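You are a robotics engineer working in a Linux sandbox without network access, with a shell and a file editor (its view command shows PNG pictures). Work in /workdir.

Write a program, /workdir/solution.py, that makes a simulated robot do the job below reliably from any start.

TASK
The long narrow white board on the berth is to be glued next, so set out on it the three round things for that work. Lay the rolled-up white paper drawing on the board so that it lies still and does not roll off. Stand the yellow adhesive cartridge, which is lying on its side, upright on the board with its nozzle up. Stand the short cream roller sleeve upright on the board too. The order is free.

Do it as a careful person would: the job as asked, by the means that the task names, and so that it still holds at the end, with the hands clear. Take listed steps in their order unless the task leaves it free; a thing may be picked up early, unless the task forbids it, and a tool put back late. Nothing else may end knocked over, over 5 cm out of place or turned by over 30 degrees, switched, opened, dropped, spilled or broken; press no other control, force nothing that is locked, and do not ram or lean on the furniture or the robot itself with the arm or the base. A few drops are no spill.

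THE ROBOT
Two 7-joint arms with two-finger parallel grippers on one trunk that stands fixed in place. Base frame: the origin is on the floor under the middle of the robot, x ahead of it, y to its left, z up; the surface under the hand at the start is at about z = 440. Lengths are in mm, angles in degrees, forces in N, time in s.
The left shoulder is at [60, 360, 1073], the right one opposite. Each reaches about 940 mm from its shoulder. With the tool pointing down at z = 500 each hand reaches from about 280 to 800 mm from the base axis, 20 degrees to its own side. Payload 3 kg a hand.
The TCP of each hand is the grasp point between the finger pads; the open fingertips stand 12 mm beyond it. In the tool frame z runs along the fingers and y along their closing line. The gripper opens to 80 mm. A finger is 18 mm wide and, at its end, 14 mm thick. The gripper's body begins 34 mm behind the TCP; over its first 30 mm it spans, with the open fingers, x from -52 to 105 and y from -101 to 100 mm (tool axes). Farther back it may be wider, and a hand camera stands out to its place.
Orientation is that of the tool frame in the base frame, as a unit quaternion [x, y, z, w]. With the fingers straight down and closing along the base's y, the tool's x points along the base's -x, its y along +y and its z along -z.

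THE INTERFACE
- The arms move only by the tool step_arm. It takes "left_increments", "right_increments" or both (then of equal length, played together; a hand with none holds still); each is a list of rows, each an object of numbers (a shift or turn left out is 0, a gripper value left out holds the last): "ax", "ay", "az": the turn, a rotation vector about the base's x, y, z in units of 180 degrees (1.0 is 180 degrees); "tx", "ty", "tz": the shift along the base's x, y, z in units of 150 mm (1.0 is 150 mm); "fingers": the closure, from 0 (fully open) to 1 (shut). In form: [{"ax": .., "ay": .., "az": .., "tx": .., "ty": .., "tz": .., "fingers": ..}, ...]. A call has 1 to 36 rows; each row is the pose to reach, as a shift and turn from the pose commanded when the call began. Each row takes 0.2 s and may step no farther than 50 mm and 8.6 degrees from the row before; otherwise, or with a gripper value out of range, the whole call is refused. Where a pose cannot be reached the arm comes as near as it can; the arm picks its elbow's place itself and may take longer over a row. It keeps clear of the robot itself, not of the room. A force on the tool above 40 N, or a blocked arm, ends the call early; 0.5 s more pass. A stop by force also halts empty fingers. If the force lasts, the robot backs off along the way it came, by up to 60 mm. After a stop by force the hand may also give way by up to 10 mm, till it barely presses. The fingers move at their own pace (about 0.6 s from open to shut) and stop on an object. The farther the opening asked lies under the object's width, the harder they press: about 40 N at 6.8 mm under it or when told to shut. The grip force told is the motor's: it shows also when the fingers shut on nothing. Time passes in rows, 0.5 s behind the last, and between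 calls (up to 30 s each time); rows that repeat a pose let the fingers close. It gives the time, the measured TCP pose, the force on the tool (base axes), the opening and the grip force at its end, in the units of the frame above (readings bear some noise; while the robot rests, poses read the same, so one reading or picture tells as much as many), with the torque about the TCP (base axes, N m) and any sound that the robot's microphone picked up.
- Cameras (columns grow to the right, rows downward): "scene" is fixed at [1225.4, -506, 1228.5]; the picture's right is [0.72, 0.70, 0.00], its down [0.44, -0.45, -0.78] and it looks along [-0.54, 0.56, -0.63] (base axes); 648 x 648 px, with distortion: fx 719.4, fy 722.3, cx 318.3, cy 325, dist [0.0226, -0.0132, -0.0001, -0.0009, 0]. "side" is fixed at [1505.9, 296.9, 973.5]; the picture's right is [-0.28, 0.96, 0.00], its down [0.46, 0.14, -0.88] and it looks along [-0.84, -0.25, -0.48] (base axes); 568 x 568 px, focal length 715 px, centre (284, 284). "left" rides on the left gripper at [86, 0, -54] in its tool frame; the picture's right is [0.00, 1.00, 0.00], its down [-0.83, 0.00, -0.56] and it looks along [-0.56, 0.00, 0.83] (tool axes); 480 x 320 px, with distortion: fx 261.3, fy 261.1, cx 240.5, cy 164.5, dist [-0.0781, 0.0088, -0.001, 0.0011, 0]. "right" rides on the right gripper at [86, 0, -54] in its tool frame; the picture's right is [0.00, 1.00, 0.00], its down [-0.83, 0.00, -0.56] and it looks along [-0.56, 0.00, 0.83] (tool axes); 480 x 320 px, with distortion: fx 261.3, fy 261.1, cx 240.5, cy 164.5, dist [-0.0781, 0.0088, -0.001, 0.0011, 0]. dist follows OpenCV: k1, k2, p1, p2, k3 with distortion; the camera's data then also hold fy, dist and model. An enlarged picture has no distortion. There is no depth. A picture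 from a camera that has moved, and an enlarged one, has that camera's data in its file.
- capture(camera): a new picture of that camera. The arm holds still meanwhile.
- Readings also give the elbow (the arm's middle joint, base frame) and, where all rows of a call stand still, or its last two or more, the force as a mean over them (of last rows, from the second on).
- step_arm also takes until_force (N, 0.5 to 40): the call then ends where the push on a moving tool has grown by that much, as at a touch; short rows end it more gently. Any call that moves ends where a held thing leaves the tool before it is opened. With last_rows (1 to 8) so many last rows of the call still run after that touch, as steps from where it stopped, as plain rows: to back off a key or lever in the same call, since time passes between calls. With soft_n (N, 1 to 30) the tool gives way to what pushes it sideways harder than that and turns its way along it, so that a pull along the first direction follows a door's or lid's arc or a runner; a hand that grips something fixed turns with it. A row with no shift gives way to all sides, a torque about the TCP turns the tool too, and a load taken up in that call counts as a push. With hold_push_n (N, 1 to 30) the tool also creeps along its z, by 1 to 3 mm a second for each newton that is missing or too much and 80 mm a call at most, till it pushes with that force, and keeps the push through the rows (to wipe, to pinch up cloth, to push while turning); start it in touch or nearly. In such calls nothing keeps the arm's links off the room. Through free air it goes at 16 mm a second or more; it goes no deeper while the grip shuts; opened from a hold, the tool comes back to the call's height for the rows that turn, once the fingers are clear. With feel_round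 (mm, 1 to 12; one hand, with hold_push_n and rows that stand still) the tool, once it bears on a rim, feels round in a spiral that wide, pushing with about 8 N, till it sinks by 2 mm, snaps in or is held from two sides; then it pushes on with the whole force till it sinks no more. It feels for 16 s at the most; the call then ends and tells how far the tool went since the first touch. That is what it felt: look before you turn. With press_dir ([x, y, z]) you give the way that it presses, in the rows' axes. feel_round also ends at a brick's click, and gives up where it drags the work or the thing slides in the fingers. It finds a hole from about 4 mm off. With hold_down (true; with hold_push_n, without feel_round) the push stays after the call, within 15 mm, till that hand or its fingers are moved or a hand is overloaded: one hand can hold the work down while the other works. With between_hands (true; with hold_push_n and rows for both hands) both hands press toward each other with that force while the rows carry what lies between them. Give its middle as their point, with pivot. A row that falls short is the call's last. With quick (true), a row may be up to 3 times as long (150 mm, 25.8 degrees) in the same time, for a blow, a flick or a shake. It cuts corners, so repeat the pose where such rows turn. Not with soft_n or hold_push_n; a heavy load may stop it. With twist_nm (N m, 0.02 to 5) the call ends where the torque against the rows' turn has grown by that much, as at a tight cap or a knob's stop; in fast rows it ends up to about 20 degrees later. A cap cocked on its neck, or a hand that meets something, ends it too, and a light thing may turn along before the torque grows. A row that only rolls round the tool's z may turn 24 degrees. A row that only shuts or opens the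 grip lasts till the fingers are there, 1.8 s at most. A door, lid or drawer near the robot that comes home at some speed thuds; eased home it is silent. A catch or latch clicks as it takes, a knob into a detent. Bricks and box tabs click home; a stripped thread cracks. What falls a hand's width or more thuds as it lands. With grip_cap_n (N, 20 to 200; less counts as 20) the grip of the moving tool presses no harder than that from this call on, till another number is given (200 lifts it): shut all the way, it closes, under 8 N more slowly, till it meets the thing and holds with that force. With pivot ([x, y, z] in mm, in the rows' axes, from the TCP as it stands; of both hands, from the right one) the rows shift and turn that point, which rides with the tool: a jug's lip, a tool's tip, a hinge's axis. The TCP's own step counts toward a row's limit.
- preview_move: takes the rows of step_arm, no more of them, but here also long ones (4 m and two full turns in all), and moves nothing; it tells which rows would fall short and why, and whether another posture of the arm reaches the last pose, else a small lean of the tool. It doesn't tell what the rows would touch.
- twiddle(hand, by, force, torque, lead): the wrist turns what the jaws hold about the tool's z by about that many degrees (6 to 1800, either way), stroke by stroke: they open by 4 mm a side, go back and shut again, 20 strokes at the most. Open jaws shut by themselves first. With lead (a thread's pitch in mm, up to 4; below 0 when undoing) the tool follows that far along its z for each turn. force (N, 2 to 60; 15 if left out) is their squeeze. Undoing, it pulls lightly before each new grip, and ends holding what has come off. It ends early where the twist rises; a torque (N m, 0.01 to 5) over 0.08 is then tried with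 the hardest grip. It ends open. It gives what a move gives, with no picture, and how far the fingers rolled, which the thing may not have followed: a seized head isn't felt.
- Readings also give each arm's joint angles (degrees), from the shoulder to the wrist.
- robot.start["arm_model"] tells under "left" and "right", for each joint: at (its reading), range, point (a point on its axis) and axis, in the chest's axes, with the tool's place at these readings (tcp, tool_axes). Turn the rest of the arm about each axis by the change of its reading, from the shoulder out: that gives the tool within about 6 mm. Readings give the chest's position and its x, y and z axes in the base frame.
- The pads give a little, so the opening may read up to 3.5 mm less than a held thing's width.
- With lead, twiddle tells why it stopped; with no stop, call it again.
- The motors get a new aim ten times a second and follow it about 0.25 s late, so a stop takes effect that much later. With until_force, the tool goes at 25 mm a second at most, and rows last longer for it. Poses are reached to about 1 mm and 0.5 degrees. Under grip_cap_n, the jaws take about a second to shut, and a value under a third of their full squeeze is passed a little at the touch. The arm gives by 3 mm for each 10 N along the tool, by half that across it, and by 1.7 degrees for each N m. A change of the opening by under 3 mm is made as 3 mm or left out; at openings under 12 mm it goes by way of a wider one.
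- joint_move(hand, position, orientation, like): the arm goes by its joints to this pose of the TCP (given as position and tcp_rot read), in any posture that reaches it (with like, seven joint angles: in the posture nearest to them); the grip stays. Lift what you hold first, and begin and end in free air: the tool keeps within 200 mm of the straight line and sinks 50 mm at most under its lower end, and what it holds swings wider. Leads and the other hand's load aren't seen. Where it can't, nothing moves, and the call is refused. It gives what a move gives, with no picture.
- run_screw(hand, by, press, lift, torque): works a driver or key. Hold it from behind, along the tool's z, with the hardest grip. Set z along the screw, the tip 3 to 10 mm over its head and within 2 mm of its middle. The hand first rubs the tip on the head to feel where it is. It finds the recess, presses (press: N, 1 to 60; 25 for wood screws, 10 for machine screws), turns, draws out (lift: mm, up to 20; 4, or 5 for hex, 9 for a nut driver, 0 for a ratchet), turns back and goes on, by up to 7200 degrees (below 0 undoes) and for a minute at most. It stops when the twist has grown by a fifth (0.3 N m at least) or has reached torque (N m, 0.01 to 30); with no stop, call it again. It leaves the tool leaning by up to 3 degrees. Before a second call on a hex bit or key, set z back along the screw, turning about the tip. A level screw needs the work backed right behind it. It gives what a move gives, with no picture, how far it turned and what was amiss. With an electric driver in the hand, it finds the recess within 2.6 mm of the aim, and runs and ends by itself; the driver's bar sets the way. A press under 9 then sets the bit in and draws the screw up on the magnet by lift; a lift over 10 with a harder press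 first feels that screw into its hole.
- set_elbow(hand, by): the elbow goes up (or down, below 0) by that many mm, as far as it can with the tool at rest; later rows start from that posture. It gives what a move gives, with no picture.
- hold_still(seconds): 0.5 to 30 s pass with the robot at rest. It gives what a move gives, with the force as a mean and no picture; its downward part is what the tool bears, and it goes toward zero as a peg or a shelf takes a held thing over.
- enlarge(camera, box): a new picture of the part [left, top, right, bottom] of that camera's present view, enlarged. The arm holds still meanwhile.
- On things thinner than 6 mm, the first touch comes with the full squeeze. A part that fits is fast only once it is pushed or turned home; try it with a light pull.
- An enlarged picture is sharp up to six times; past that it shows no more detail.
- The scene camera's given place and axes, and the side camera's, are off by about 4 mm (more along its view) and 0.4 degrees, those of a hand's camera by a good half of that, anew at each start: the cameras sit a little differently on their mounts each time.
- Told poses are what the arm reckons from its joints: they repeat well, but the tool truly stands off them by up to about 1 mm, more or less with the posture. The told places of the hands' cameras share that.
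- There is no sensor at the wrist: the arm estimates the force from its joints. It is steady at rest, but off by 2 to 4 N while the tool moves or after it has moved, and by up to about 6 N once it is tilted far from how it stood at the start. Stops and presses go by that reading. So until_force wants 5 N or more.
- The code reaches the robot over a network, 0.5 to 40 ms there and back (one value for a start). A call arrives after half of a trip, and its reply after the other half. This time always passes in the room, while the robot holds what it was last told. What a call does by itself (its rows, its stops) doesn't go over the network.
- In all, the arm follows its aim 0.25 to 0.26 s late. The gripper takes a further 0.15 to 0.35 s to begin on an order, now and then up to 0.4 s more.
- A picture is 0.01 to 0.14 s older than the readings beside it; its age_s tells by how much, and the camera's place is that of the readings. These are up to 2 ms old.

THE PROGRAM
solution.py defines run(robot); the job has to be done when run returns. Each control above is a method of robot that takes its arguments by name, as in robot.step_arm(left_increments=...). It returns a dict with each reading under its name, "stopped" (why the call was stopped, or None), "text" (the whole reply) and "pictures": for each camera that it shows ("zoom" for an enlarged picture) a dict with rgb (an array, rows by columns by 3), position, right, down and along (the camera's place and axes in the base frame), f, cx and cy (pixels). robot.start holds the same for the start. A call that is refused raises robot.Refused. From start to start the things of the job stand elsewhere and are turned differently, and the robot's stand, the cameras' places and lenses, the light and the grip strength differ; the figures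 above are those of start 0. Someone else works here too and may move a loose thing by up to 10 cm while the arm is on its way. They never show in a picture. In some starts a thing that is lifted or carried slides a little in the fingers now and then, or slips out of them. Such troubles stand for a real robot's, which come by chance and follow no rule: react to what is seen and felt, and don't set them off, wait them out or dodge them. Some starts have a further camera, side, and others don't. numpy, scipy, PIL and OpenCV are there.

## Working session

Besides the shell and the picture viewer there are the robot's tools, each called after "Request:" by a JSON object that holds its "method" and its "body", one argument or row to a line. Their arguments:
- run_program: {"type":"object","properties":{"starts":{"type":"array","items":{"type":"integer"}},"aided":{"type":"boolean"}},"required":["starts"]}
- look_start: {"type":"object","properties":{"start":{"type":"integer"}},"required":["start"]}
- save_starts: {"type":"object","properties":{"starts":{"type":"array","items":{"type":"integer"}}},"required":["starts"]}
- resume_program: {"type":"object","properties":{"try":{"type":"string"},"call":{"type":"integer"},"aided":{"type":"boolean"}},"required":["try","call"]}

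Start 0 reads:
t: 0.0
left_position: [619.9, 256.3, 791.6]
left_tcp_rot: [0.0, 1.0, -0.001, 0.0]
left_contact_force: [-0.1, 0.0, 0.0]
left_wrist_torque: [0.0, -0.01, 0.0]
left_gripper_width: 80.0
left_grip_force: 0.0
left_joint angles: [9.1, 30.7, 1.3, 122.1, -1.3, 27.2, 11.3]
left_elbow: [289.1, 321.9, 1302.0]
right_position: [534.0, -230.5, 703.9]
right_tcp_rot: [0.0, 1.0, 0.0, 0.0]
right_contact_force: [0.0, 0.0, 0.0]
right_wrist_torque: [0.0, 0.0, 0.0]
right_gripper_width: 80.0
right_grip_force: 0.1
right_joint angles: [17.3, 37.2, -1.2, 133.0, 4.3, 9.9, 12.0]
right_elbow: [305.0, -286.0, 1274.9]
chest position: [-0.0, 0.1, 1072.9]
chest axes: [[1.0, -0.0002, 0.0], [0.0002, 1.0, 0.0], [0.0, 0.0, 1.0]]
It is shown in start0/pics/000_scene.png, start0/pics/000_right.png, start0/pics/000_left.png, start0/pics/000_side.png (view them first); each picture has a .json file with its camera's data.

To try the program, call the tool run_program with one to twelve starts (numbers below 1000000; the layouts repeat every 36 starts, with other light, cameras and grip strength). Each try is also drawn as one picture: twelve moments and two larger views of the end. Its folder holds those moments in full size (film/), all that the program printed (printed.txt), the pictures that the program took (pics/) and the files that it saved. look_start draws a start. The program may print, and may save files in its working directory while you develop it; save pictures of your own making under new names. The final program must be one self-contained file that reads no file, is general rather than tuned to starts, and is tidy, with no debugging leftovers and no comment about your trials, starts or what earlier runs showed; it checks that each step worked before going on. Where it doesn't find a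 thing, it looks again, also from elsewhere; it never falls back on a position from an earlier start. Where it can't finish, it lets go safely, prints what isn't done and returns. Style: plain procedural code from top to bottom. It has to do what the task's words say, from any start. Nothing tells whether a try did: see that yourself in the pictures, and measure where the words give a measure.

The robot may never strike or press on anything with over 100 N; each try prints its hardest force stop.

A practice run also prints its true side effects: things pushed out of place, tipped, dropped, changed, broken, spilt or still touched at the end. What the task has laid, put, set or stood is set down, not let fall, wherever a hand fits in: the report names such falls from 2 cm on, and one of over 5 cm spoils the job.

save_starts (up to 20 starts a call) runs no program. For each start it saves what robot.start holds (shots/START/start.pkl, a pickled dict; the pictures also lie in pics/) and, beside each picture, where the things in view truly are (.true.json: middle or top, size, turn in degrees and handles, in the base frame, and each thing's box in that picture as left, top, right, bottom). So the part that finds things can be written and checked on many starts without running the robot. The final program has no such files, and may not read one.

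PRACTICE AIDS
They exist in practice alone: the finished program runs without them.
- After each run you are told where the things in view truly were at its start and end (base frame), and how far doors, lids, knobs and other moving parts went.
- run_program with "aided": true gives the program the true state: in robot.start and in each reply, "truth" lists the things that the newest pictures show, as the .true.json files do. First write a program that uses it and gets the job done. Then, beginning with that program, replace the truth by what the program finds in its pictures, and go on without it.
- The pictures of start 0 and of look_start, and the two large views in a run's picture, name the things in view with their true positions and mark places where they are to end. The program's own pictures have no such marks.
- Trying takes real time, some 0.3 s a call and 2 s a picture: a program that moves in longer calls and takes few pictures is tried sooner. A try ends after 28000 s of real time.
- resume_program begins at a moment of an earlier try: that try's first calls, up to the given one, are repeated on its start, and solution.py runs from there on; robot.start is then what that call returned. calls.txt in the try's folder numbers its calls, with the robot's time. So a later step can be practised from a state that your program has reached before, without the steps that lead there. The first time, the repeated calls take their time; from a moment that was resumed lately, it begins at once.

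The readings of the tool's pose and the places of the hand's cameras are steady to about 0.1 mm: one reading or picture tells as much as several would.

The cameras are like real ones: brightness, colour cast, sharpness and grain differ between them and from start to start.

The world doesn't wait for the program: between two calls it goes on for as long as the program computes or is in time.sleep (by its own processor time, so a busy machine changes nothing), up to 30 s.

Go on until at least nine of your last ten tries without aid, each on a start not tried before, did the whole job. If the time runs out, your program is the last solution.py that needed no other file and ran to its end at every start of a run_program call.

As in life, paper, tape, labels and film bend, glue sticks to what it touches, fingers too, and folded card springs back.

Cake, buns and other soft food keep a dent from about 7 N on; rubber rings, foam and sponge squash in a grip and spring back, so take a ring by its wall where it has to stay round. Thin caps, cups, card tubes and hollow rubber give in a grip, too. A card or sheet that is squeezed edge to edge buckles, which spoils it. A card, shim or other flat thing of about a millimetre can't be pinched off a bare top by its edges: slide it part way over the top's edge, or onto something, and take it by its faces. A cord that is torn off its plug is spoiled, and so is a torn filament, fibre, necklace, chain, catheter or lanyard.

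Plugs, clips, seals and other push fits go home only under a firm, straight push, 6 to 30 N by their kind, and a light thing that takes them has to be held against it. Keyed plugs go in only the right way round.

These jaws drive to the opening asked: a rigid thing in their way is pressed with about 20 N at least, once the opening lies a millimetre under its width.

```bash
cd /workdir; ls -laR . | head -50; cat start0/pics/*.json; nproc; python3 -V; pip list 2>/dev/null
```

```text
.:
total 16
drwxr-xr-x  4 agent agent 4096 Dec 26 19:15 .
drwxr-xr-x 22 root  root  4096 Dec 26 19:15 ..
drwxr-xr-x  2 agent agent 4096 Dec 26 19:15 pics
drwxr-xr-x  3 agent agent 4096 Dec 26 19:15 start0

./pics:
total 8
drwxr-xr-x 2 agent agent 4096 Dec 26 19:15 .
drwxr-xr-x 4 agent agent 4096 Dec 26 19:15 ..

./start0:
total 12
drwxr-xr-x 3 agent agent 4096 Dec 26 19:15 .
drwxr-xr-x 4 agent agent 4096 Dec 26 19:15 ..
drwxr-xr-x 2 agent agent 4096 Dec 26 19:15 pics

./start0/pics:
total 1380
drwxr-xr-x 2 agent agent   4096 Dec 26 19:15 .
drwxr-xr-x 3 agent agent   4096 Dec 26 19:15 ..
-rw-r--r-- 1 agent agent    272 Jan  1  1970 000_left.json
-rw-r--r-- 1 agent agent 195990 Jan  1  1970 000_left.png
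-rw-r--r-- 1 agent agent    271 Jan  1  1970 000_right.json
-rw-r--r-- 1 agent agent 200682 Jan  1  1970 000_right.png
-rw-r--r-- 1 agent agent    276 Jan  1  1970 000_scene.json
-rw-r--r-- 1 agent agent 523373 Jan  1  1970 000_scene.png
-rw-r--r-- 1 agent agent    196 Jan  1  1970 000_side.json
-rw-r--r-- 1 agent agent 465931 Jan  1  1970 000_side.png
{"position": [534.4, 256.7, 846.5], "right": [-0.0006, 1.0, -0.0008], "down": [0.8273, 0.0009, 0.5619], "along": [0.5619, -0.0003, -0.8273], "f": 261.3, "cx": 240.5, "cy": 164.5, "fy": 261.1, "dist": [-0.0781, 0.0088, -0.001, 0.0011, 0], "model": "radial", "age_s": 0.097}{"position": [448.0, -230.9, 757.8], "right": [0.0005, 1.0, 0.0012], "down": [0.8274, -0.0011, 0.5616], "along": [0.5616, 0.0008, -0.8274], "f": 261.3, "cx": 240.5, "cy": 164.5, "fy": 261.1, "dist": [-0.0781, 0.0088, -0.001, 0.0011, 0], "model": "radial", "age_s": 0.078}{"position": [1225.4, -506.0, 1228.5], "right": [0.7174, 0.6967, 0.0], "down": [0.4364, -0.4494, -0.7794], "along": [-0.543, 0.5592, -0.6265], "f": 719.4, "cx": 318.3, "cy": 325.0, "fy": 722.3, "dist": [0.0226, -0.0132, -0.0001, -0.0009, 0], "model": "radial", "age_s": 0.083}{"position": [1505.9, 296.9, 973.5], "right": [-0.2842, 0.9588, 0.0], "down": [0.4576, 0.1357, -0.8788], "along": [-0.8425, -0.2498, -0.4773], "f": 715.0, "cx": 284.0, "cy": 284.0, "age_s": 0.087}2
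Python 3.13.15
```

View /workdir/start0/pics/000_scene.png

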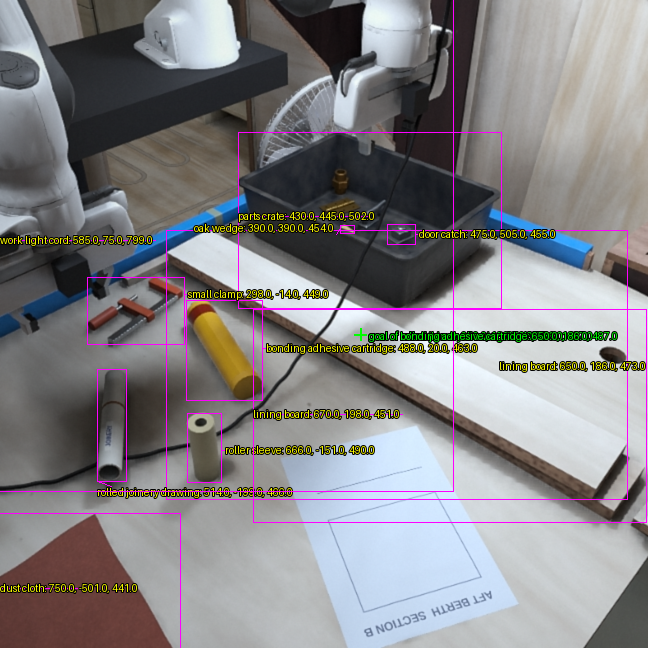

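View /workdir/start0/pics/000_side.png

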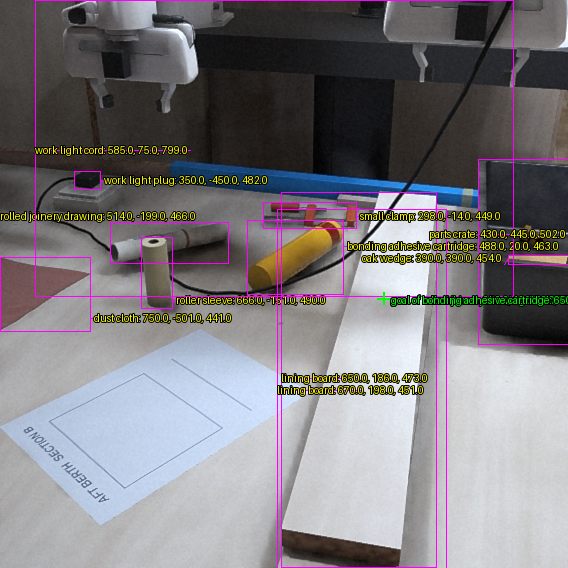

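View /workdir/start0/pics/000_left.png

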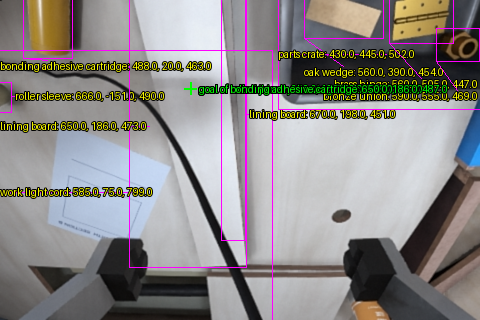

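View /workdir/start0/pics/000_right.png

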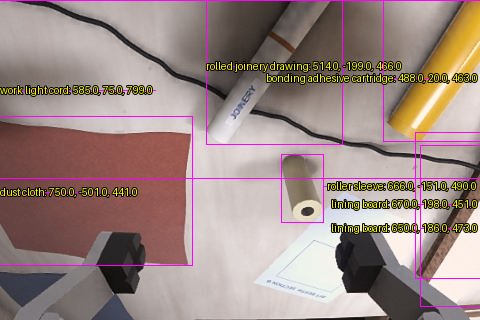

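Request:
{"method": "save_starts", "body": {
  "starts": [0,1,2,3,4,5,6,7,8,9,10,11,12,13,14,15,16,17,18,19]
}}

```text
shots/0: start.pkl, pics/000_scene.true.json, pics/000_right.true.json, pics/000_left.true.json, pics/000_side.true.json
shots/1: start.pkl, pics/000_scene.true.json, pics/000_right.true.json, pics/000_left.true.json, pics/000_side.true.json
shots/2: start.pkl, pics/000_scene.true.json, pics/000_right.true.json, pics/000_left.true.json, pics/000_side.true.json
shots/3: start.pkl, pics/000_scene.true.json, pics/000_right.true.json, pics/000_left.true.json, pics/000_side.true.json
shots/4: start.pkl, pics/000_scene.true.json, pics/000_right.true.json, pics/000_left.true.json, pics/000_side.true.json
shots/5: start.pkl, pics/000_scene.true.json, pics/000_right.true.json, pics/000_left.true.json, pics/000_side.true.json
shots/6: start.pkl, pics/000_scene.true.json, pics/000_right.true.json, pics/000_left.true.json, pics/000_side.true.json
shots/7: start.pkl, pics/000_scene.true.json, pics/000_right.true.json, pics/000_left.true.json, pics/000_side.true.json
shots/8: start.pkl, pics/000_scene.true.json, pics/000_right.true.json, pics/000_left.true.json, pics/000_side.true.json
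shots/9: start.pkl, pics/000_scene.true.json, pics/000_right.true.json, pics/000_left.true.json, pics/000_side.true.json
shots/10: start.pkl, pics/000_scene.true.json, pics/000_right.true.json, pics/000_left.true.json, pics/000_side.true.json
shots/11: start.pkl, pics/000_scene.true.json, pics/000_right.true.json, pics/000_left.true.json, pics/000_side.true.json
shots/12: start.pkl, pics/000_scene.true.json, pics/000_right.true.json, pics/000_left.true.json, pics/000_side.true.json
shots/13: start.pkl, pics/000_scene.true.json, pics/000_right.true.json, pics/000_left.true.json, pics/000_side.true.json
shots/14: start.pkl, pics/000_scene.true.json, pics/000_right.true.json, pics/000_left.true.json, pics/000_side.true.json
shots/15: start.pkl, pics/000_scene.true.json, pics/000_right.true.json, pics/000_left.true.json, pics/000_side.true.json
shots/16: start.pkl, pics/000_scene.true.json, pics/000_right.true.json, pics/000_left.true.json, pics/000_side.true.json
shots/17: start.pkl, pics/000_scene.true.json, pics/000_right.true.json, pics/000_left.true.json, pics/000_side.true.json
shots/18: start.pkl, pics/000_scene.true.json, pics/000_right.true.json, pics/000_left.true.json, pics/000_side.true.json
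shots/19: start.pkl, pics/000_scene.true.json, pics/000_right.true.json, pics/000_left.true.json, pics/000_side.true.json
```

Request:
{"method": "look_start", "body": {
  "start": 1
}}

```text
t: 0.0
left_position: [591.8, 289.2, 727.7]
left_tcp_rot: [0.0, 1.0, 0.0, 0.001]
left_contact_force: [0.0, 0.0, 0.0]
left_wrist_torque: [0.0, 0.0, 0.0]
left_gripper_width: 79.9
left_grip_force: 0.1
left_joint angles: [10.2, 36.8, -2.1, 125.9, 4.3, 17.2, 4.5]
left_elbow: [311.9, 318.1, 1277.2]
right_position: [558.1, -309.4, 773.4]
right_tcp_rot: [0.001, 1.0, 0.0, -0.001]
right_contact_force: [0.0, 0.0, 0.0]
right_wrist_torque: [0.0, 0.0, 0.0]
right_gripper_width: 79.9
right_grip_force: 0.1
right_joint angles: [6.6, 26.4, -0.6, 135.4, 0.9, 18.3, 5.2]
right_elbow: [273.1, -335.8, 1318.9]
chest position: [0.0, -0.1, 1073.0]
chest axes: [[1.0, -0.0002, 0.0], [0.0002, 1.0, 0.0], [0.0, 0.0, 1.0]]
pictures: runs/002_start1/pics/000_scene.png, runs/002_start1/pics/000_right.png, runs/002_start1/pics/000_left.png, runs/002_start1/pics/000_side.png
```

```bash
cd /workdir; cat shots/0/pics/000_scene.true.json; echo; python3 -c "
import pickle
d=pickle.load(open('shots/0/start.pkl','rb'))
for k,v in d.items():
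    if k=='pictures':
        for c,p in v.items(): print(c,{a:(b if a!='rgb' else b.shape) for a,b in p.items()})
    else: print(k,repr(v))
"; python3 -c "
import numpy, scipy, cv2, PIL; print(numpy.__version__, scipy.__version__, cv2.__version__, PIL.__version__)
import matplotlib"; free -g
```

```text
{"time_s": 0.0, "things": [{"name": "roller sleeve", "centre": [666.0, -151.0, 490.0], "size": [36.0, 36.0, 100.0], "yaw": 59.0, "tilt": 0, "foot_top_z": [440.0, 540.0], "box": [187, 413, 221, 482]}, {"name": "lining board", "centre": [650.0, 186.0, 473.0], "size": [105.0, 840.0, 22.0], "yaw": -86.0, "tilt": 0, "foot_top_z": [462.0, 484.0], "box": [166, 230, 627, 499]}, {"name": "rolled joinery drawing", "centre": [514.0, -199.0, 466.0], "size": [210.0, 32.0, 32.0], "yaw": 145.0, "tilt": 6, "foot_top_z": [440.0, 492.0], "box": [97, 369, 126, 481]}, {"name": "bonding adhesive cartridge", "centre": [488.0, 20.0, 463.0], "size": [48.0, 48.0, 232.0], "yaw": -108.0, "tilt": 90, "foot_top_z": [434.0, 493.0], "box": [186, 300, 262, 400]}, {"name": "work light cord", "centre": [585.0, 75.0, 799.0], "corners": [[650.0, 330.0, 1003.0], [570.0, 443.0, 1596.0], [352.0, -516.0, 481.0], [422.0, -525.0, 445.0]], "top_z": 1596.0, "box": [-16, -10, 453, 491]}, {"name": "lining board", "centre": [670.0, 198.0, 451.0], "size": [100.0, 860.0, 22.0], "yaw": -88.0, "tilt": 0, "foot_top_z": [440.0, 462.0], "box": [253, 309, 646, 522]}, {"name": "work light plug", "centre": [350.0, -450.0, 482.0], "size": [36.0, 40.0, 43.0], "yaw": 0.0, "tilt": 0, "foot_top_z": [460.0, 503.0]}, {"name": "oak wedge", "centre": [560.0, 390.0, 454.0], "size": [90.0, 34.0, 20.0], "yaw": -103.0, "tilt": 0, "foot_top_z": [444.0, 464.0]}, {"name": "parts crate", "centre": [430.0, 445.0, 502.0], "size": [300.0, 400.0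, 125.0], "yaw": -87.0, "tilt": 0, "foot_top_z": [440.0, 565.0], "box": [238, 132, 501, 308]}, {"name": "small clamp", "centre": [298.0, -14.0, 449.0], "size": [170.0, 76.0, 19.0], "yaw": -80.0, "tilt": 0, "foot_top_z": [440.0, 459.0], "box": [87, 277, 184, 344]}, {"name": "brass hinge", "centre": [560.0, 505.0, 447.0], "size": [75.0, 50.0, 6.0], "yaw": -79.0, "tilt": 0, "foot_top_z": [444.0, 450.0]}, {"name": "oak wedge", "centre": [390.0, 390.0, 454.0], "size": [90.0, 34.0, 20.0], "yaw": -99.0, "tilt": 0, "foot_top_z": [444.0, 464.0], "box": [340, 225, 354, 233]}, {"name": "dust cloth", "centre": [750.0, -501.0, 441.0], "corners": [[913.0, -337.0, 442.0], [616.0, -297.0, 441.0], [578.0, -658.0, 441.0], [876.0, -698.0, 441.0]], "top_z": 443.0, "own_corners": [[616.0, -297.0, 441.0], [578.0, -658.0, 441.0], [876.0, -698.0, 441.0], [913.0, -337.0, 442.0]], "lies_open": 1.0, "box": [-16, 513, 180, 660]}, {"name": "bronze union", "centre": [590.0, 555.0, 469.0], "size": [26.0, 26.0, 50.0], "yaw": -90.0, "tilt": 0, "foot_top_z": [444.0, 494.0]}, {"name": "door catch", "centre": [475.0, 505.0, 455.0], "size": [50.0, 32.0, 22.0], "yaw": -99.0, "tilt": 0, "foot_top_z": [444.0, 466.0], "box": [387, 224, 415, 244]}]}
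stopped None
text 't: 0.0\nleft_position: [619.9, 256.3, 791.6]\nleft_tcp_rot: [0.0, 1.0, -0.001, 0.0]\nleft_contact_force: [-0.1, 0.0, 0.0]\nleft_wrist_torque: [0.0, -0.01, 0.0]\nleft_gripper_width: 80.0\nleft_grip_force: 0.0\nleft_joint angles: [9.1, 30.7, 1.3, 122.1, -1.3, 27.2, 11.3]\nleft_elbow: [289.1, 321.9, 1302.0]\nright_position: [534.0, -230.5, 703.9]\nright_tcp_rot: [0.0, 1.0, 0.0, 0.0]\nright_contact_force: [0.0, 0.0, 0.0]\nright_wrist_torque: [0.0, 0.0, 0.0]\nright_gripper_width: 80.0\nright_grip_force: 0.1\nright_joint angles: [17.3, 37.2, -1.2, 133.0, 4.3, 9.9, 12.0]\nright_elbow: [305.0, -286.0, 1274.9]\nchest position: [-0.0, 0.1, 1072.9]\nchest axes: [[1.0, -0.0002, 0.0], [0.0002, 1.0, 0.0], [0.0, 0.0, 1.0]]'
t 0.0
left_position [619.9, 256.3, 791.6]
left_tcp_rot [0.0, 1.0, -0.001, 0.0]
left_contact_force [-0.1, 0.0, 0.0]
left_wrist_torque [0.0, -0.01, 0.0]
left_gripper_width 80.0
left_grip_force 0.0
left_joint angles [9.1, 30.7, 1.3, 122.1, -1.3, 27.2, 11.3]
left_elbow [289.1, 321.9, 1302.0]
right_position [534.0, -230.5, 703.9]
right_tcp_rot [0.0, 1.0, 0.0, 0.0]
right_contact_force [0.0, 0.0, 0.0]
right_wrist_torque [0.0, 0.0, 0.0]
right_gripper_width 80.0
right_grip_force 0.1
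right_joint angles [17.3, 37.2, -1.2, 133.0, 4.3, 9.9, 12.0]
right_elbow [305.0, -286.0, 1274.9]
chest position [-0.0, 0.1, 1072.9]
chest axes [[1.0, -0.0002, 0.0], [0.0002, 1.0, 0.0], [0.0, 0.0, 1.0]]
scene {'position': array([1225.4, -506. , 1228.5]), 'right': array([0.7174, 0.6967, 0.    ]), 'down': array([ 0.4364, -0.4494, -0.7794]), 'along': array([-0.543 ,  0.5592, -0.6265]), 'f': 719.4, 'cx': 318.3, 'cy': 325.0, 'fy': 722.3, 'dist': array([ 0.0226, -0.0132, -0.0001, -0.0009,  0.    ]), 'model': 'radial', 'age_s': 0.083, 'rgb': (648, 648, 3)}
right {'position': array([ 448. , -230.9,  757.8]), 'right': array([5.0e-04, 1.0e+00, 1.2e-03]), 'down': array([ 0.8274, -0.0011,  0.5616]), 'along': array([ 5.616e-01,  8.000e-04, -8.274e-01]), 'f': 261.3, 'cx': 240.5, 'cy': 164.5, 'fy': 261.1, 'dist': array([-0.0781,  0.0088, -0.001 ,  0.0011,  0.    ]), 'model': 'radial', 'age_s': 0.078, 'rgb': (320, 480, 3)}
left {'position': array([534.4, 256.7, 846.5]), 'right': array([-6.e-04,  1.e+00, -8.e-04]), 'down': array([0.8273, 0.0009, 0.5619]), 'along': array([ 5.619e-01, -3.000e-04, -8.273e-01]), 'f': 261.3, 'cx': 240.5, 'cy': 164.5, 'fy': 261.1, 'dist': array([-0.0781,  0.0088, -0.001 ,  0.0011,  0.    ]), 'model': 'radial', 'age_s': 0.097, 'rgb': (320, 480, 3)}
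side {'position': array([1505.9,  296.9,  973.5]), 'right': array([-0.2842,  0.9588,  0.    ]), 'down': array([ 0.4576,  0.1357, -0.8788]), 'along': array([-0.8425, -0.2498, -0.4773]), 'f': 715.0, 'cx': 284.0, 'cy': 284.0, 'age_s': 0.087, 'rgb': (568, 568, 3)}
arm_model {'left': {'at': [9.05, 30.74, 1.3, 122.07, -1.25, 27.17, 11.34], 'range': [[-164.0, 164.0], [-99.0, 99.0], [-164.0, 164.0], [6.0, 174.0], [-164.0, 164.0], [-33.0, 179.0], [-209.0, 119.0]], 'point': [[60.0, 360.0, 0.0], [60.0, 360.0, 0.0], [219.5, 334.6, 271.6], [289.2, 321.6, 229.4], [533.6, 274.2, -74.4], [533.6, 274.2, -74.4], [619.9, 256.8, -181.3]], 'axis': [[0.0, 0.0, -1.0], [0.1573, 0.9876, 0.0], [-0.5048, 0.0804, -0.8595], [0.1765, 0.9842, -0.0116], [-0.448, 0.0908, 0.8894], [0.1956, 0.9807, -0.0016], [-0.0003, 0.0017, 1.0]], 'slides': [False, False, False, False, False, False, False], 'tcp': [619.9, 256.6, -281.3], 'tool_axes': [[-1.0, -0.001, -0.0003], [-0.001, 1.0, -0.0017], [0.0003, -0.0017, -1.0]]}, 'right': {'at': [17.27, 37.15, -1.22, 133.01, 4.33, 9.87, 12.04], 'range': [[-164.0, 164.0], [-99.0, 99.0], [-164.0, 164.0], [6.0, 174.0], [-164.0, 164.0], [-33.0, 179.0], [-209.0, 119.0]], 'point': [[60.0, -360.0, 0.0], [60.0, -360.0, 0.0], [242.2, -303.3, 251.9], [305.5, -285.5, 202.1], [447.9, -248.7, -162.2], [447.9, -248.7, -162.2], [534.0, -230.4, -269.1]], 'axis': [[0.0, 0.0, 1.0], [-0.2969, 0.9549, 0.0], [0.5767, 0.1793, 0.797], [-0.2807, 0.9597, -0.0128], [0.1677, 0.0359, -0.9852], [-0.2085, 0.978, 0.0001], [0.0, 0.0001, -1.0]], 'slides': [False, False, False, False, False, False, False], 'tcp': [534.0, -230.4, -369.1], 'tool_axes': [[-1.0, 0.0, 0.0], [0.0, 1.0, 0.0001], [0.0, 0.0001, -1.0]]}}
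2.3.5 1.16.1 4.12.0 12.3.0
               total        used        free      shared  buff/cache   available
Mem:               3           0           3           0           0           3
Swap:              0           0           0Traceback (most recent call last):
  File "<string>", line 3, in <module>
    import matplotlib
ModuleNotFoundError: No module named 'matplotlib'
```

Request:
{"method": "save_starts", "body": {
  "starts": [20,21,22,23,24,25,26,27,28,29,30,31,32,33,34,35]
}}

```text
start 20: the simulator could not run this start; take another
shots/21: start.pkl, pics/000_scene.true.json, pics/000_right.true.json, pics/000_left.true.json, pics/000_side.true.json
shots/22: start.pkl, pics/000_scene.true.json, pics/000_right.true.json, pics/000_left.true.json, pics/000_side.true.json
shots/23: start.pkl, pics/000_scene.true.json, pics/000_right.true.json, pics/000_left.true.json, pics/000_side.true.json
start 24: the simulator could not run this start; take another
shots/25: start.pkl, pics/000_scene.true.json, pics/000_right.true.json, pics/000_left.true.json, pics/000_side.true.json
shots/26: start.pkl, pics/000_scene.true.json, pics/000_right.true.json, pics/000_left.true.json, pics/000_side.true.json
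shots/27: start.pkl, pics/000_scene.true.json, pics/000_right.true.json, pics/000_left.true.json, pics/000_side.true.json
shots/28: start.pkl, pics/000_scene.true.json, pics/000_right.true.json, pics/000_left.true.json, pics/000_side.true.json
start 29: the simulator could not run this start; take another
shots/30: start.pkl, pics/000_scene.true.json, pics/000_right.true.json, pics/000_left.true.json, pics/000_side.true.json
shots/31: start.pkl, pics/000_scene.true.json, pics/000_right.true.json, pics/000_left.true.json, pics/000_side.true.json
shots/32: start.pkl, pics/000_scene.true.json, pics/000_right.true.json, pics/000_left.true.json, pics/000_side.true.json
shots/33: start.pkl, pics/000_scene.true.json, pics/000_right.true.json, pics/000_left.true.json, pics/000_side.true.json
shots/34: start.pkl, pics/000_scene.true.json, pics/000_right.true.json, pics/000_left.true.json, pics/000_side.true.json
shots/35: start.pkl, pics/000_scene.true.json, pics/000_right.true.json, pics/000_left.true.json, pics/000_side.true.json
```

```bash
cd /workdir; mkdir -p dev out; cat > dev/summ.py <<'E'
import pickle,json,glob,os,numpy as np,cv2
S=sorted(int(os.path.basename(p)) for p in glob.glob('shots/*'))
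def things(s):
    T=[]
    for f in sorted(glob.glob(f'shots/{s}/pics/*.true.json')):
        for t in json.load(open(f))['things']:
            t.pop('box',None)
            if t not in T: T.append(t)
    return T
if __name__=='__main__':
  for s in S:
    d=pickle.load(open(f'shots/{s}/start.pkl','rb'))
    print(s,list(d['pictures']),d['left_position'],d['right_position'],d['chest position'],d['pictures']['scene']['position'])
    for t in sorted(things(s),key=lambda t:t['name']):
        if any(k in t['name'] for k in('sleeve','board','drawing','cartridge','crate')): print('   ',t['name'][:14],t['centre'],t.get('size'),t.get('yaw'),t.get('tilt'),t.get('foot_top_z'))
        if 'cord' in t['name']: print('    cord',t['corners'])
E
python3 dev/summ.py | cut -c1-200 | head -150; python3 - <<'E'
import sys; sys.path.insert(0,'dev')
from summ import *
ims=[]
for s in S:
    d=pickle.load(open(f'shots/{s}/start.pkl','rb'))
    im=cv2.resize(d['pictures']['scene']['rgb'],(500,500),interpolation=cv2.INTER_AREA)[:,:,::-1].copy()
    cv2.putText(im,str(s),(5,25),0,0.9,(0,255,255),2); ims.append(im)
while len(ims)%12: ims.append(ims[0]*0)
for k in range(0,len(ims),12):
    cv2.imwrite(f'out/scene{k//12}.jpg',np.vstack([np.hstack(ims[k+4*r:k+4*r+4]) for r in range(3)]))
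E
```

```text
0 ['scene', 'right', 'left', 'side'] [619.9, 256.3, 791.6] [534.0, -230.5, 703.9] [-0.0, 0.1, 1072.9] [1225.4 -506.  1228.5]
    bonding adhesi [488.0, 20.0, 463.0] [48.0, 48.0, 232.0] -108.0 90 [434.0, 493.0]
    lining board [650.0, 186.0, 473.0] [105.0, 840.0, 22.0] -86.0 0 [462.0, 484.0]
    lining board [670.0, 198.0, 451.0] [100.0, 860.0, 22.0] -88.0 0 [440.0, 462.0]
    parts crate [430.0, 445.0, 502.0] [300.0, 400.0, 125.0] -87.0 0 [440.0, 565.0]
    rolled joinery [514.0, -199.0, 466.0] [210.0, 32.0, 32.0] 145.0 6 [440.0, 492.0]
    roller sleeve [666.0, -151.0, 490.0] [36.0, 36.0, 100.0] 59.0 0 [440.0, 540.0]
    cord [[650.0, 330.0, 1003.0], [570.0, 443.0, 1596.0], [352.0, -516.0, 481.0], [422.0, -525.0, 445.0]]
1 ['scene', 'right', 'left', 'side'] [591.8, 289.2, 727.7] [558.1, -309.4, 773.4] [0.0, -0.1, 1073.0] [1390.1 -158.7 1194.6]
    bonding adhesi [488.0, -30.0, 463.0] [48.0, 48.0, 232.0] -108.0 90 [434.0, 493.0]
    lining board [650.0, 136.0, 473.0] [105.0, 840.0, 22.0] -86.0 0 [462.0, 484.0]
    lining board [670.0, 148.0, 451.0] [100.0, 860.0, 22.0] -88.0 0 [440.0, 462.0]
    parts crate [430.0, 395.0, 502.0] [300.0, 400.0, 125.0] -87.0 0 [440.0, 565.0]
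    rolled joinery [331.0, -252.0, 456.0] [210.0, 32.0, 32.0] -22.0 0 [440.0, 472.0]
    roller sleeve [666.0, -184.0, 490.0] [36.0, 36.0, 100.0] -94.0 0 [440.0, 540.0]
    cord [[570.0, 393.0, 1596.0], [570.0, 393.0, 1596.0], [352.0, -566.0, 482.0], [420.0, -578.0, 445.0]]
2 ['scene', 'right', 'left', 'side'] [642.5, 196.9, 728.9] [550.8, -317.5, 747.5] [0.1, 0.1, 1072.9] [1248.5 -713.  1109.5]
    bonding adhesi [538.0, -30.0, 463.0] [48.0, 48.0, 232.0] -108.0 90 [434.0, 493.0]
    lining board [700.0, 136.0, 473.0] [105.0, 840.0, 22.0] -86.0 0 [462.0, 484.0]
    lining board [720.0, 148.0, 451.0] [100.0, 860.0, 22.0] -88.0 0 [440.0, 462.0]
    parts crate [480.0, 395.0, 502.0] [300.0, 400.0, 125.0] -87.0 0 [440.0, 565.0]
    rolled joinery [476.0, -357.0, 456.0] [210.0, 32.0, 32.0] 13.0 0 [440.0, 472.0]
    roller sleeve [729.0, -204.0, 490.0] [36.0, 36.0, 100.0] -19.0 0 [440.0, 540.0]
    cord [[620.0, 393.0, 1596.0], [620.0, 393.0, 1596.0], [402.0, -566.0, 482.0], [470.0, -578.0, 445.0]]
3 ['scene', 'right', 'left', 'side'] [587.0, 326.7, 732.4] [480.0, -225.2, 781.9] [-0.2, -0.1, 1072.9] [ 913.7 -643.7 1389.7]
    bonding adhesi [538.0, 20.0, 463.0] [48.0, 48.0, 232.0] -108.0 90 [434.0, 493.0]
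    lining board [700.0, 186.0, 473.0] [105.0, 840.0, 22.0] -86.0 0 [462.0, 484.0]
    lining board [720.0, 198.0, 451.0] [100.0, 860.0, 22.0] -88.0 0 [440.0, 462.0]
    parts crate [480.0, 445.0, 502.0] [300.0, 400.0, 125.0] -87.0 0 [440.0, 565.0]
    rolled joinery [343.0, -271.0, 456.0] [210.0, 32.0, 32.0] -73.0 0 [440.0, 472.0]
    roller sleeve [715.0, -151.0, 490.0] [36.0, 36.0, 100.0] 90.0 0 [440.0, 540.0]
    cord [[620.0, 443.0, 1596.0], [620.0, 443.0, 1596.0], [402.0, -516.0, 482.0], [470.0, -528.0, 445.0]]
4 ['scene', 'right', 'left', 'side'] [635.8, 217.2, 710.7] [555.7, -289.8, 706.6] [0.0, -0.1, 1073.1] [1045.2 -732.4 1272.8]
    bonding adhesi [488.0, -30.0, 463.0] [48.0, 48.0, 232.0] -108.0 90 [434.0, 493.0]
    lining board [650.0, 136.0, 473.0] [105.0, 840.0, 22.0] -86.0 0 [462.0, 484.0]
    lining board [670.0, 148.0, 451.0] [100.0, 860.0, 22.0] -88.0 0 [440.0, 462.0]
    parts crate [430.0, 395.0, 502.0] [300.0, 400.0, 125.0] -87.0 0 [440.0, 565.0]
    rolled joinery [424.0, -392.0, 465.0] [210.0, 32.0, 32.0] 161.0 7 [439.0, 491.0]
    roller sleeve [679.0, -179.0, 490.0] [36.0, 36.0, 100.0] -157.0 0 [440.0, 540.0]
    cord [[673.0, 273.0, 867.0], [570.0, 393.0, 1596.0], [353.0, -566.0, 481.0], [424.0, -573.0, 448.0]]
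5 ['scene', 'right', 'left', 'side'] [634.5, 221.9, 756.1] [488.2, -227.2, 785.0] [-0.1, -0.0, 1073.0] [ 194.5  595.2 1161.9]
    bonding adhesi [488.0, -30.0, 463.0] [48.0, 48.0, 232.0] -108.0 90 [434.0, 493.0]
    lining board [650.0, 136.0, 473.0] [105.0, 840.0, 22.0] -86.0 0 [462.0, 484.0]
    lining board [670.0, 148.0, 451.0] [100.0, 860.0, 22.0] -87.0 0 [440.0, 462.0]
    parts crate [430.0, 395.0, 502.0] [300.0, 400.0, 125.0] -87.0 0 [440.0, 565.0]
    rolled joinery [427.0, -394.0, 456.0] [210.0, 32.0, 32.0] 95.0 26 [435.0, 477.0]
    roller sleeve [686.0, -179.0, 490.0] [36.0, 36.0, 100.0] 137.0 0 [440.0, 540.0]
    cord [[660.0, 296.0, 994.0], [570.0, 393.0, 1596.0], [353.0, -566.0, 481.0], [422.0, -573.0, 445.0]]
6 ['scene', 'right', 'left', 'side'] [609.9, 200.0, 787.5] [524.3, -180.7, 780.6] [0.1, 0.1, 1072.9] [ 984.2 -730.6 1236.6]
    bonding adhesi [488.0, -30.0, 463.0] [48.0, 48.0, 232.0] -108.0 90 [434.0, 493.0]
    lining board [650.0, 136.0, 473.0] [105.0, 840.0, 22.0] -86.0 0 [462.0, 484.0]
    lining board [670.0, 148.0, 451.0] [100.0, 860.0, 22.0] -87.0 0 [440.0, 462.0]
    parts crate [430.0, 395.0, 502.0] [300.0, 400.0, 125.0] -87.0 0 [440.0, 565.0]
    rolled joinery [498.0, -216.0, 456.0] [210.0, 32.0, 32.0] 74.0 143 [434.0, 478.0]
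    roller sleeve [672.0, -145.0, 490.0] [36.0, 36.0, 100.0] 54.0 0 [440.0, 540.0]
    cord [[570.0, 393.0, 1596.0], [570.0, 393.0, 1596.0], [352.0, -566.0, 482.0], [420.0, -578.0, 445.0]]
7 ['scene', 'right', 'left', 'side'] [614.7, 296.6, 766.3] [443.8, -741.4, 704.8] [0.2, -0.0, 1072.9] [1638.6 -128.4 1137.7]
    bonding adhesi [538.0, -30.0, 463.0] [48.0, 48.0, 232.0] -108.0 90 [434.0, 493.0]
    lining board [700.0, 136.0, 473.0] [105.0, 840.0, 22.0] -86.0 0 [462.0, 484.0]
    lining board [720.0, 148.0, 451.0] [100.0, 860.0, 22.0] -88.0 0 [440.0, 462.0]
    parts crate [480.0, 395.0, 502.0] [300.0, 400.0, 125.0] -87.0 0 [440.0, 565.0]
    rolled joinery [511.0, -243.0, 456.0] [210.0, 32.0, 32.0] 113.0 58 [434.0, 478.0]
    roller sleeve [719.0, -249.0, 490.0] [36.0, 36.0, 100.0] -172.0 0 [440.0, 540.0]
    cord [[620.0, 393.0, 1596.0], [620.0, 393.0, 1596.0], [403.0, -566.0, 481.0], [471.0, -570.0, 444.0]]
8 ['scene', 'right', 'left', 'side'] [641.2, 199.4, 740.6] [613.0, -289.7, 780.7] [-0.0, -0.0, 1073.0] [ 856.6 -675.4 1446.7]
    bonding adhesi [538.0, -30.0, 463.0] [48.0, 48.0, 232.0] -108.0 90 [434.0, 493.0]
    lining board [700.0, 136.0, 473.0] [105.0, 840.0, 22.0] -86.0 0 [462.0, 484.0]
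    lining board [720.0, 148.0, 451.0] [100.0, 860.0, 22.0] -87.0 0 [440.0, 462.0]
    parts crate [480.0, 395.0, 502.0] [300.0, 400.0, 125.0] -87.0 0 [440.0, 565.0]
    rolled joinery [514.0, -391.0, 468.0] [210.0, 32.0, 32.0] 162.0 7 [440.0, 497.0]
    roller sleeve [713.0, -182.0, 490.0] [36.0, 36.0, 100.0] 92.0 0 [440.0, 540.0]
    cord [[620.0, 393.0, 1596.0], [620.0, 393.0, 1596.0], [403.0, -566.0, 481.0], [473.0, -574.0, 446.0]]
9 ['scene', 'right', 'left', 'side'] [648.6, 176.4, 690.5] [591.2, -240.3, 741.4] [0.1, -0.0, 1072.8] [1365.6 -509.8 1211.7]
    bonding adhesi [538.0, -30.0, 463.0] [48.0, 48.0, 232.0] -108.0 90 [434.0, 493.0]
    lining board [700.0, 136.0, 473.0] [105.0, 840.0, 22.0] -86.0 0 [462.0, 484.0]
    lining board [720.0, 148.0, 451.0] [100.0, 860.0, 22.0] -88.0 0 [440.0, 462.0]
    parts crate [480.0, 395.0, 502.0] [300.0, 400.0, 125.0] -87.0 0 [440.0, 565.0]
    rolled joinery [260.0, -338.0, 456.0] [210.0, 32.0, 32.0] 90.0 101 [437.0, 475.0]
    roller sleeve [735.0, -238.0, 490.0] [36.0, 36.0, 100.0] -172.0 0 [440.0, 540.0]
    cord [[620.0, 393.0, 1596.0], [620.0, 393.0, 1596.0], [402.0, -566.0, 482.0], [470.0, -578.0, 445.0]]
10 ['scene', 'right', 'left', 'side'] [654.8, 150.7, 731.0] [482.7, -256.0, 690.3] [-0.0, -0.0, 1073.1] [ 736.3 -863.5 1293.5]
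    bonding adhesi [538.0, -80.0, 463.0] [48.0, 48.0, 232.0] -108.0 90 [434.0, 493.0]
    lining board [700.0, 86.0, 473.0] [105.0, 840.0, 22.0] -86.0 0 [462.0, 484.0]
    lining board [720.0, 98.0, 451.0] [100.0, 860.0, 22.0] -88.0 0 [440.0, 462.0]
    parts crate [480.0, 345.0, 502.0] [300.0, 400.0, 125.0] -87.0 0 [440.0, 565.0]
    rolled joinery [364.0, -376.0, 456.0] [210.0, 32.0, 32.0] -2.0 0 [440.0, 472.0]
    roller sleeve [712.0, -176.0, 490.0] [36.0, 36.0, 100.0] -102.0 0 [440.0, 540.0]
    cord [[620.0, 343.0, 1596.0], [620.0, 343.0, 1596.0], [402.0, -616.0, 482.0], [470.0, -628.0, 445.0]]
11 ['scene', 'right', 'left', 'side'] [640.8, 202.0, 692.6] [610.4, -192.0, 769.9] [0.1, -0.0, 1073.1] [ 578.5 -842.8 1217.3]
    bonding adhesi [538.0, -30.0, 463.0] [48.0, 48.0, 232.0] -108.0 90 [434.0, 493.0]
    lining board [700.0, 136.0, 473.0] [105.0, 840.0, 22.0] -86.0 0 [462.0, 484.0]
    lining board [720.0, 148.0, 451.0] [100.0, 860.0, 22.0] -87.0 0 [440.0, 462.0]
    parts crate [480.0, 395.0, 502.0] [300.0, 400.0, 125.0] -87.0 0 [440.0, 565.0]
    rolled joinery [433.0, -281.0, 456.0] [210.0, 32.0, 32.0] -70.0 0 [440.0, 472.0]
    roller sleeve [718.0, -101.0, 490.0] [36.0, 36.0, 100.0] 22.0 0 [440.0, 540.0]
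    cord [[620.0, 393.0, 1596.0], [620.0, 393.0, 1596.0], [403.0, -566.0, 481.0], [472.0, -574.0, 445.0]]
12 ['scene', 'right', 'left', 'side'] [625.6, 300.6, 717.5] [555.0, -201.1, 767.0] [0.1, -0.0, 1073.0] [ 550.4 -897.8 1157.7]
    bonding adhesi [488.0, -30.0, 463.0] [48.0, 48.0, 232.0] -108.0 90 [434.0, 493.0]
    lining board [650.0, 136.0, 473.0] [105.0, 840.0, 22.0] -86.0 0 [462.0, 484.0]
    lining board [670.0, 148.0, 451.0] [100.0, 860.0, 22.0] -88.0 0 [440.0, 462.0]
    parts crate [430.0, 395.0, 502.0] [300.0, 400.0, 125.0] -87.0 0 [440.0, 565.0]
    rolled joinery [405.0, -339.0, 456.0] [210.0, 32.0, 32.0] -72.0 0 [440.0, 472.0]
    roller sleeve [677.0, -32.0, 490.0] [36.0, 36.0, 100.0] 173.0 0 [440.0, 540.0]
    cord [[570.0, 393.0, 1596.0], [570.0, 393.0, 1596.0], [352.0, -566.0, 482.0], [420.0, -577.0, 445.0]]
13 ['scene', 'right', 'left', 'side'] [394.8, 464.0, 796.1] [643.0, 13.7, 715.2] [-0.1, 0.0, 1072.9] [1125.8  992.6 1109.9]
    bonding adhesi [402.0, 359.0, 463.0] [48.0, 48.0, 232.0] -63.0 90 [434.0, 493.0]
    lining board [399.0, 591.0, 473.0] [105.0, 840.0, 22.0] -41.0 0 [462.0, 484.0]
    lining board [404.0, 614.0, 451.0] [100.0, 860.0, 22.0] -42.0 0 [440.0, 462.0]
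    rolled joinery [467.0, 27.0, 456.0] [210.0, 32.0, 32.0] 128.0 0 [440.0, 472.0]
    roller sleeve [525.0, 511.0, 490.0] [36.0, 36.0, 100.0] -34.0 0 [440.0, 540.0]
    cord [[161.0, 716.0, 1596.0], [161.0, 716.0, 1596.0], [684.0, -116.0, 482.0], [741.0, -76.0, 445.0]]
14 ['scene', 'right', 'left', 'side'] [498.2, 271.3, 696.8] [593.5, -158.4, 741.4] [0.0, -0.1, 1073.0] [1334.7 -436.9 1201.5]
    bonding adhesi [538.0, 20.0, 463.0] [48.0, 48.0, 232.0] -108.0 90 [434.0, 493.0]
    lining board [700.0, 186.0, 473.0] [105.0, 840.0, 22.0] -86.0 0 [462.0, 484.0]
    lining board [720.0, 198.0, 451.0] [100.0, 860.0, 22.0] -88.0 0 [440.0, 462.0]
    parts crate [480.0, 445.0, 502.0] [300.0, 400.0, 125.0] -87.0 0 [440.0, 565.0]
    rolled joinery [540.0, -162.0, 456.0] [210.0, 32.0, 32.0] 55.0 0 [440.0, 472.0]
    roller sleeve [711.0, -65.0, 490.0] [36.0, 36.0, 100.0] -164.0 0 [440.0, 540.0]
    cord [[620.0, 443.0, 1596.0], [620.0, 443.0, 1596.0], [402.0, -516.0, 482.0], [470.0, -528.0, 445.0]]
15 ['scene', 'right', 'left', 'side'] [621.6, 253.9, 766.4] [543.8, -244.5, 710.8] [0.1, 0.0, 1073.0] [1401.5 -284.4 1173.4]
    bonding adhesi [538.0, -80.0, 463.0] [48.0, 48.0, 232.0] -108.0 90 [434.0, 493.0]
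    lining board [700.0, 86.0, 473.0] [105.0, 840.0, 22.0] -86.0 0 [462.0, 484.0]
    lining board [720.0, 98.0, 451.0] [100.0, 860.0, 22.0] -88.0 0 [440.0, 462.0]
    parts crate [480.0, 345.0, 502.0] [300.0, 400.0, 125.0] -87.0 0 [440.0, 565.0]
    rolled joinery [570.0, -248.0, 466.0] [210.0, 32.0, 32.0] 174.0 7 [439.0, 494.0]
    roller sleeve [744.0, -185.0, 490.0] [36.0, 36.0, 100.0] -97.0 0 [440.0, 540.0]
    cord [[620.0, 343.0, 1596.0], [620.0, 343.0, 1596.0], [402.0, -616.0, 482.0], [472.0, -627.0, 448.0]]
16 ['scene', 'right', 'left', 'side'] [584.5, 331.2, 770.7] [541.2, -214.5, 700.0] [0.0, -0.1, 1073.0] [1147.6 -566.7 1224.3]
    bonding adhesi [488.0, 20.0, 463.0] [48.0, 48.0, 232.0] -108.0 90 [434.0, 493.0]
    lining board [650.0, 186.0, 473.0] [105.0, 840.0, 22.0] -86.0 0 [462.0, 484.0]
    lining board [670.0, 198.0, 451.0] [100.0, 860.0, 22.0] -88.0 0 [440.0, 462.0]
    parts crate [430.0, 445.0, 502.0] [300.0, 400.0, 125.0] -87.0 0 [440.0, 565.0]
    rolled joinery [364.0, -238.0, 456.0] [210.0, 32.0, 32.0] -11.0 0 [440.0, 472.0]
    roller sleeve [676.0, -106.0, 490.0] [36.0, 36.0, 100.0] -27.0 0 [440.0, 540.0]
    cord [[621.0, 385.0, 985.0], [570.0, 443.0, 1596.0], [354.0, -515.0, 481.0], [423.0, -515.0, 444.0]]
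17 ['scene', 'right', 'left', 'side'] [567.5, 359.3, 783.5] [622.6, -191.0, 732.5] [-0.0, -0.1, 1073.2] [1066.8  673.2 1215.3]
    bonding adhesi [488.0, 20.0, 463.0] [48.0, 48.0, 232.0] -108.0 90 [434.0, 493.0]
    drawing sheet [900.0, -40.0, 440.0] None None None None
    lining board [650.0, 186.0, 473.0] [105.0, 840.0, 22.0] -86.0 0 [462.0, 484.0]
    lining board [670.0, 198.0, 451.0] [100.0, 860.0, 22.0] -88.0 0 [440.0, 462.0]
    parts crate [430.0, 445.0, 502.0] [300.0, 400.0, 125.0] -87.0 0 [440.0, 565.0]
    rolled joinery [510.0, -143.0, 464.0] [210.0, 32.0, 32.0] 31.0 17 [436.0, 491.0]
    roller sleeve [677.0, 59.0, 490.0] [36.0, 36.0, 100.0] 26.0 0 [440.0, 540.0]
    cord [[570.0, 443.0, 1596.0], [570.0, 443.0, 1596.0], [353.0, -516.0, 481.0], [422.0, -522.0, 445.0]]
18 ['scene', 'right', 'left', 'side'] [607.4, 218.5, 741.5] [598.5, -329.3, 733.4] [-0.1, -0.1, 1073.0] [ 999.6 -623.  1453.8]
    bonding adhesi [538.0, -30.0, 463.0] [48.0, 48.0, 232.0] -108.0 90 [434.0, 493.0]
    lining board [700.0, 136.0, 473.0] [105.0, 840.0, 22.0] -86.0 0 [462.0, 484.0]
    lining board [720.0, 148.0, 451.0] [100.0, 860.0, 22.0] -88.0 0 [440.0, 462.0]
    parts crate [480.0, 395.0, 502.0] [300.0, 400.0, 125.0] -87.0 0 [440.0, 565.0]
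    rolled joinery [514.0, -351.0, 466.0] [210.0, 32.0, 32.0] -78.0 8 [438.0, 494.0]
```

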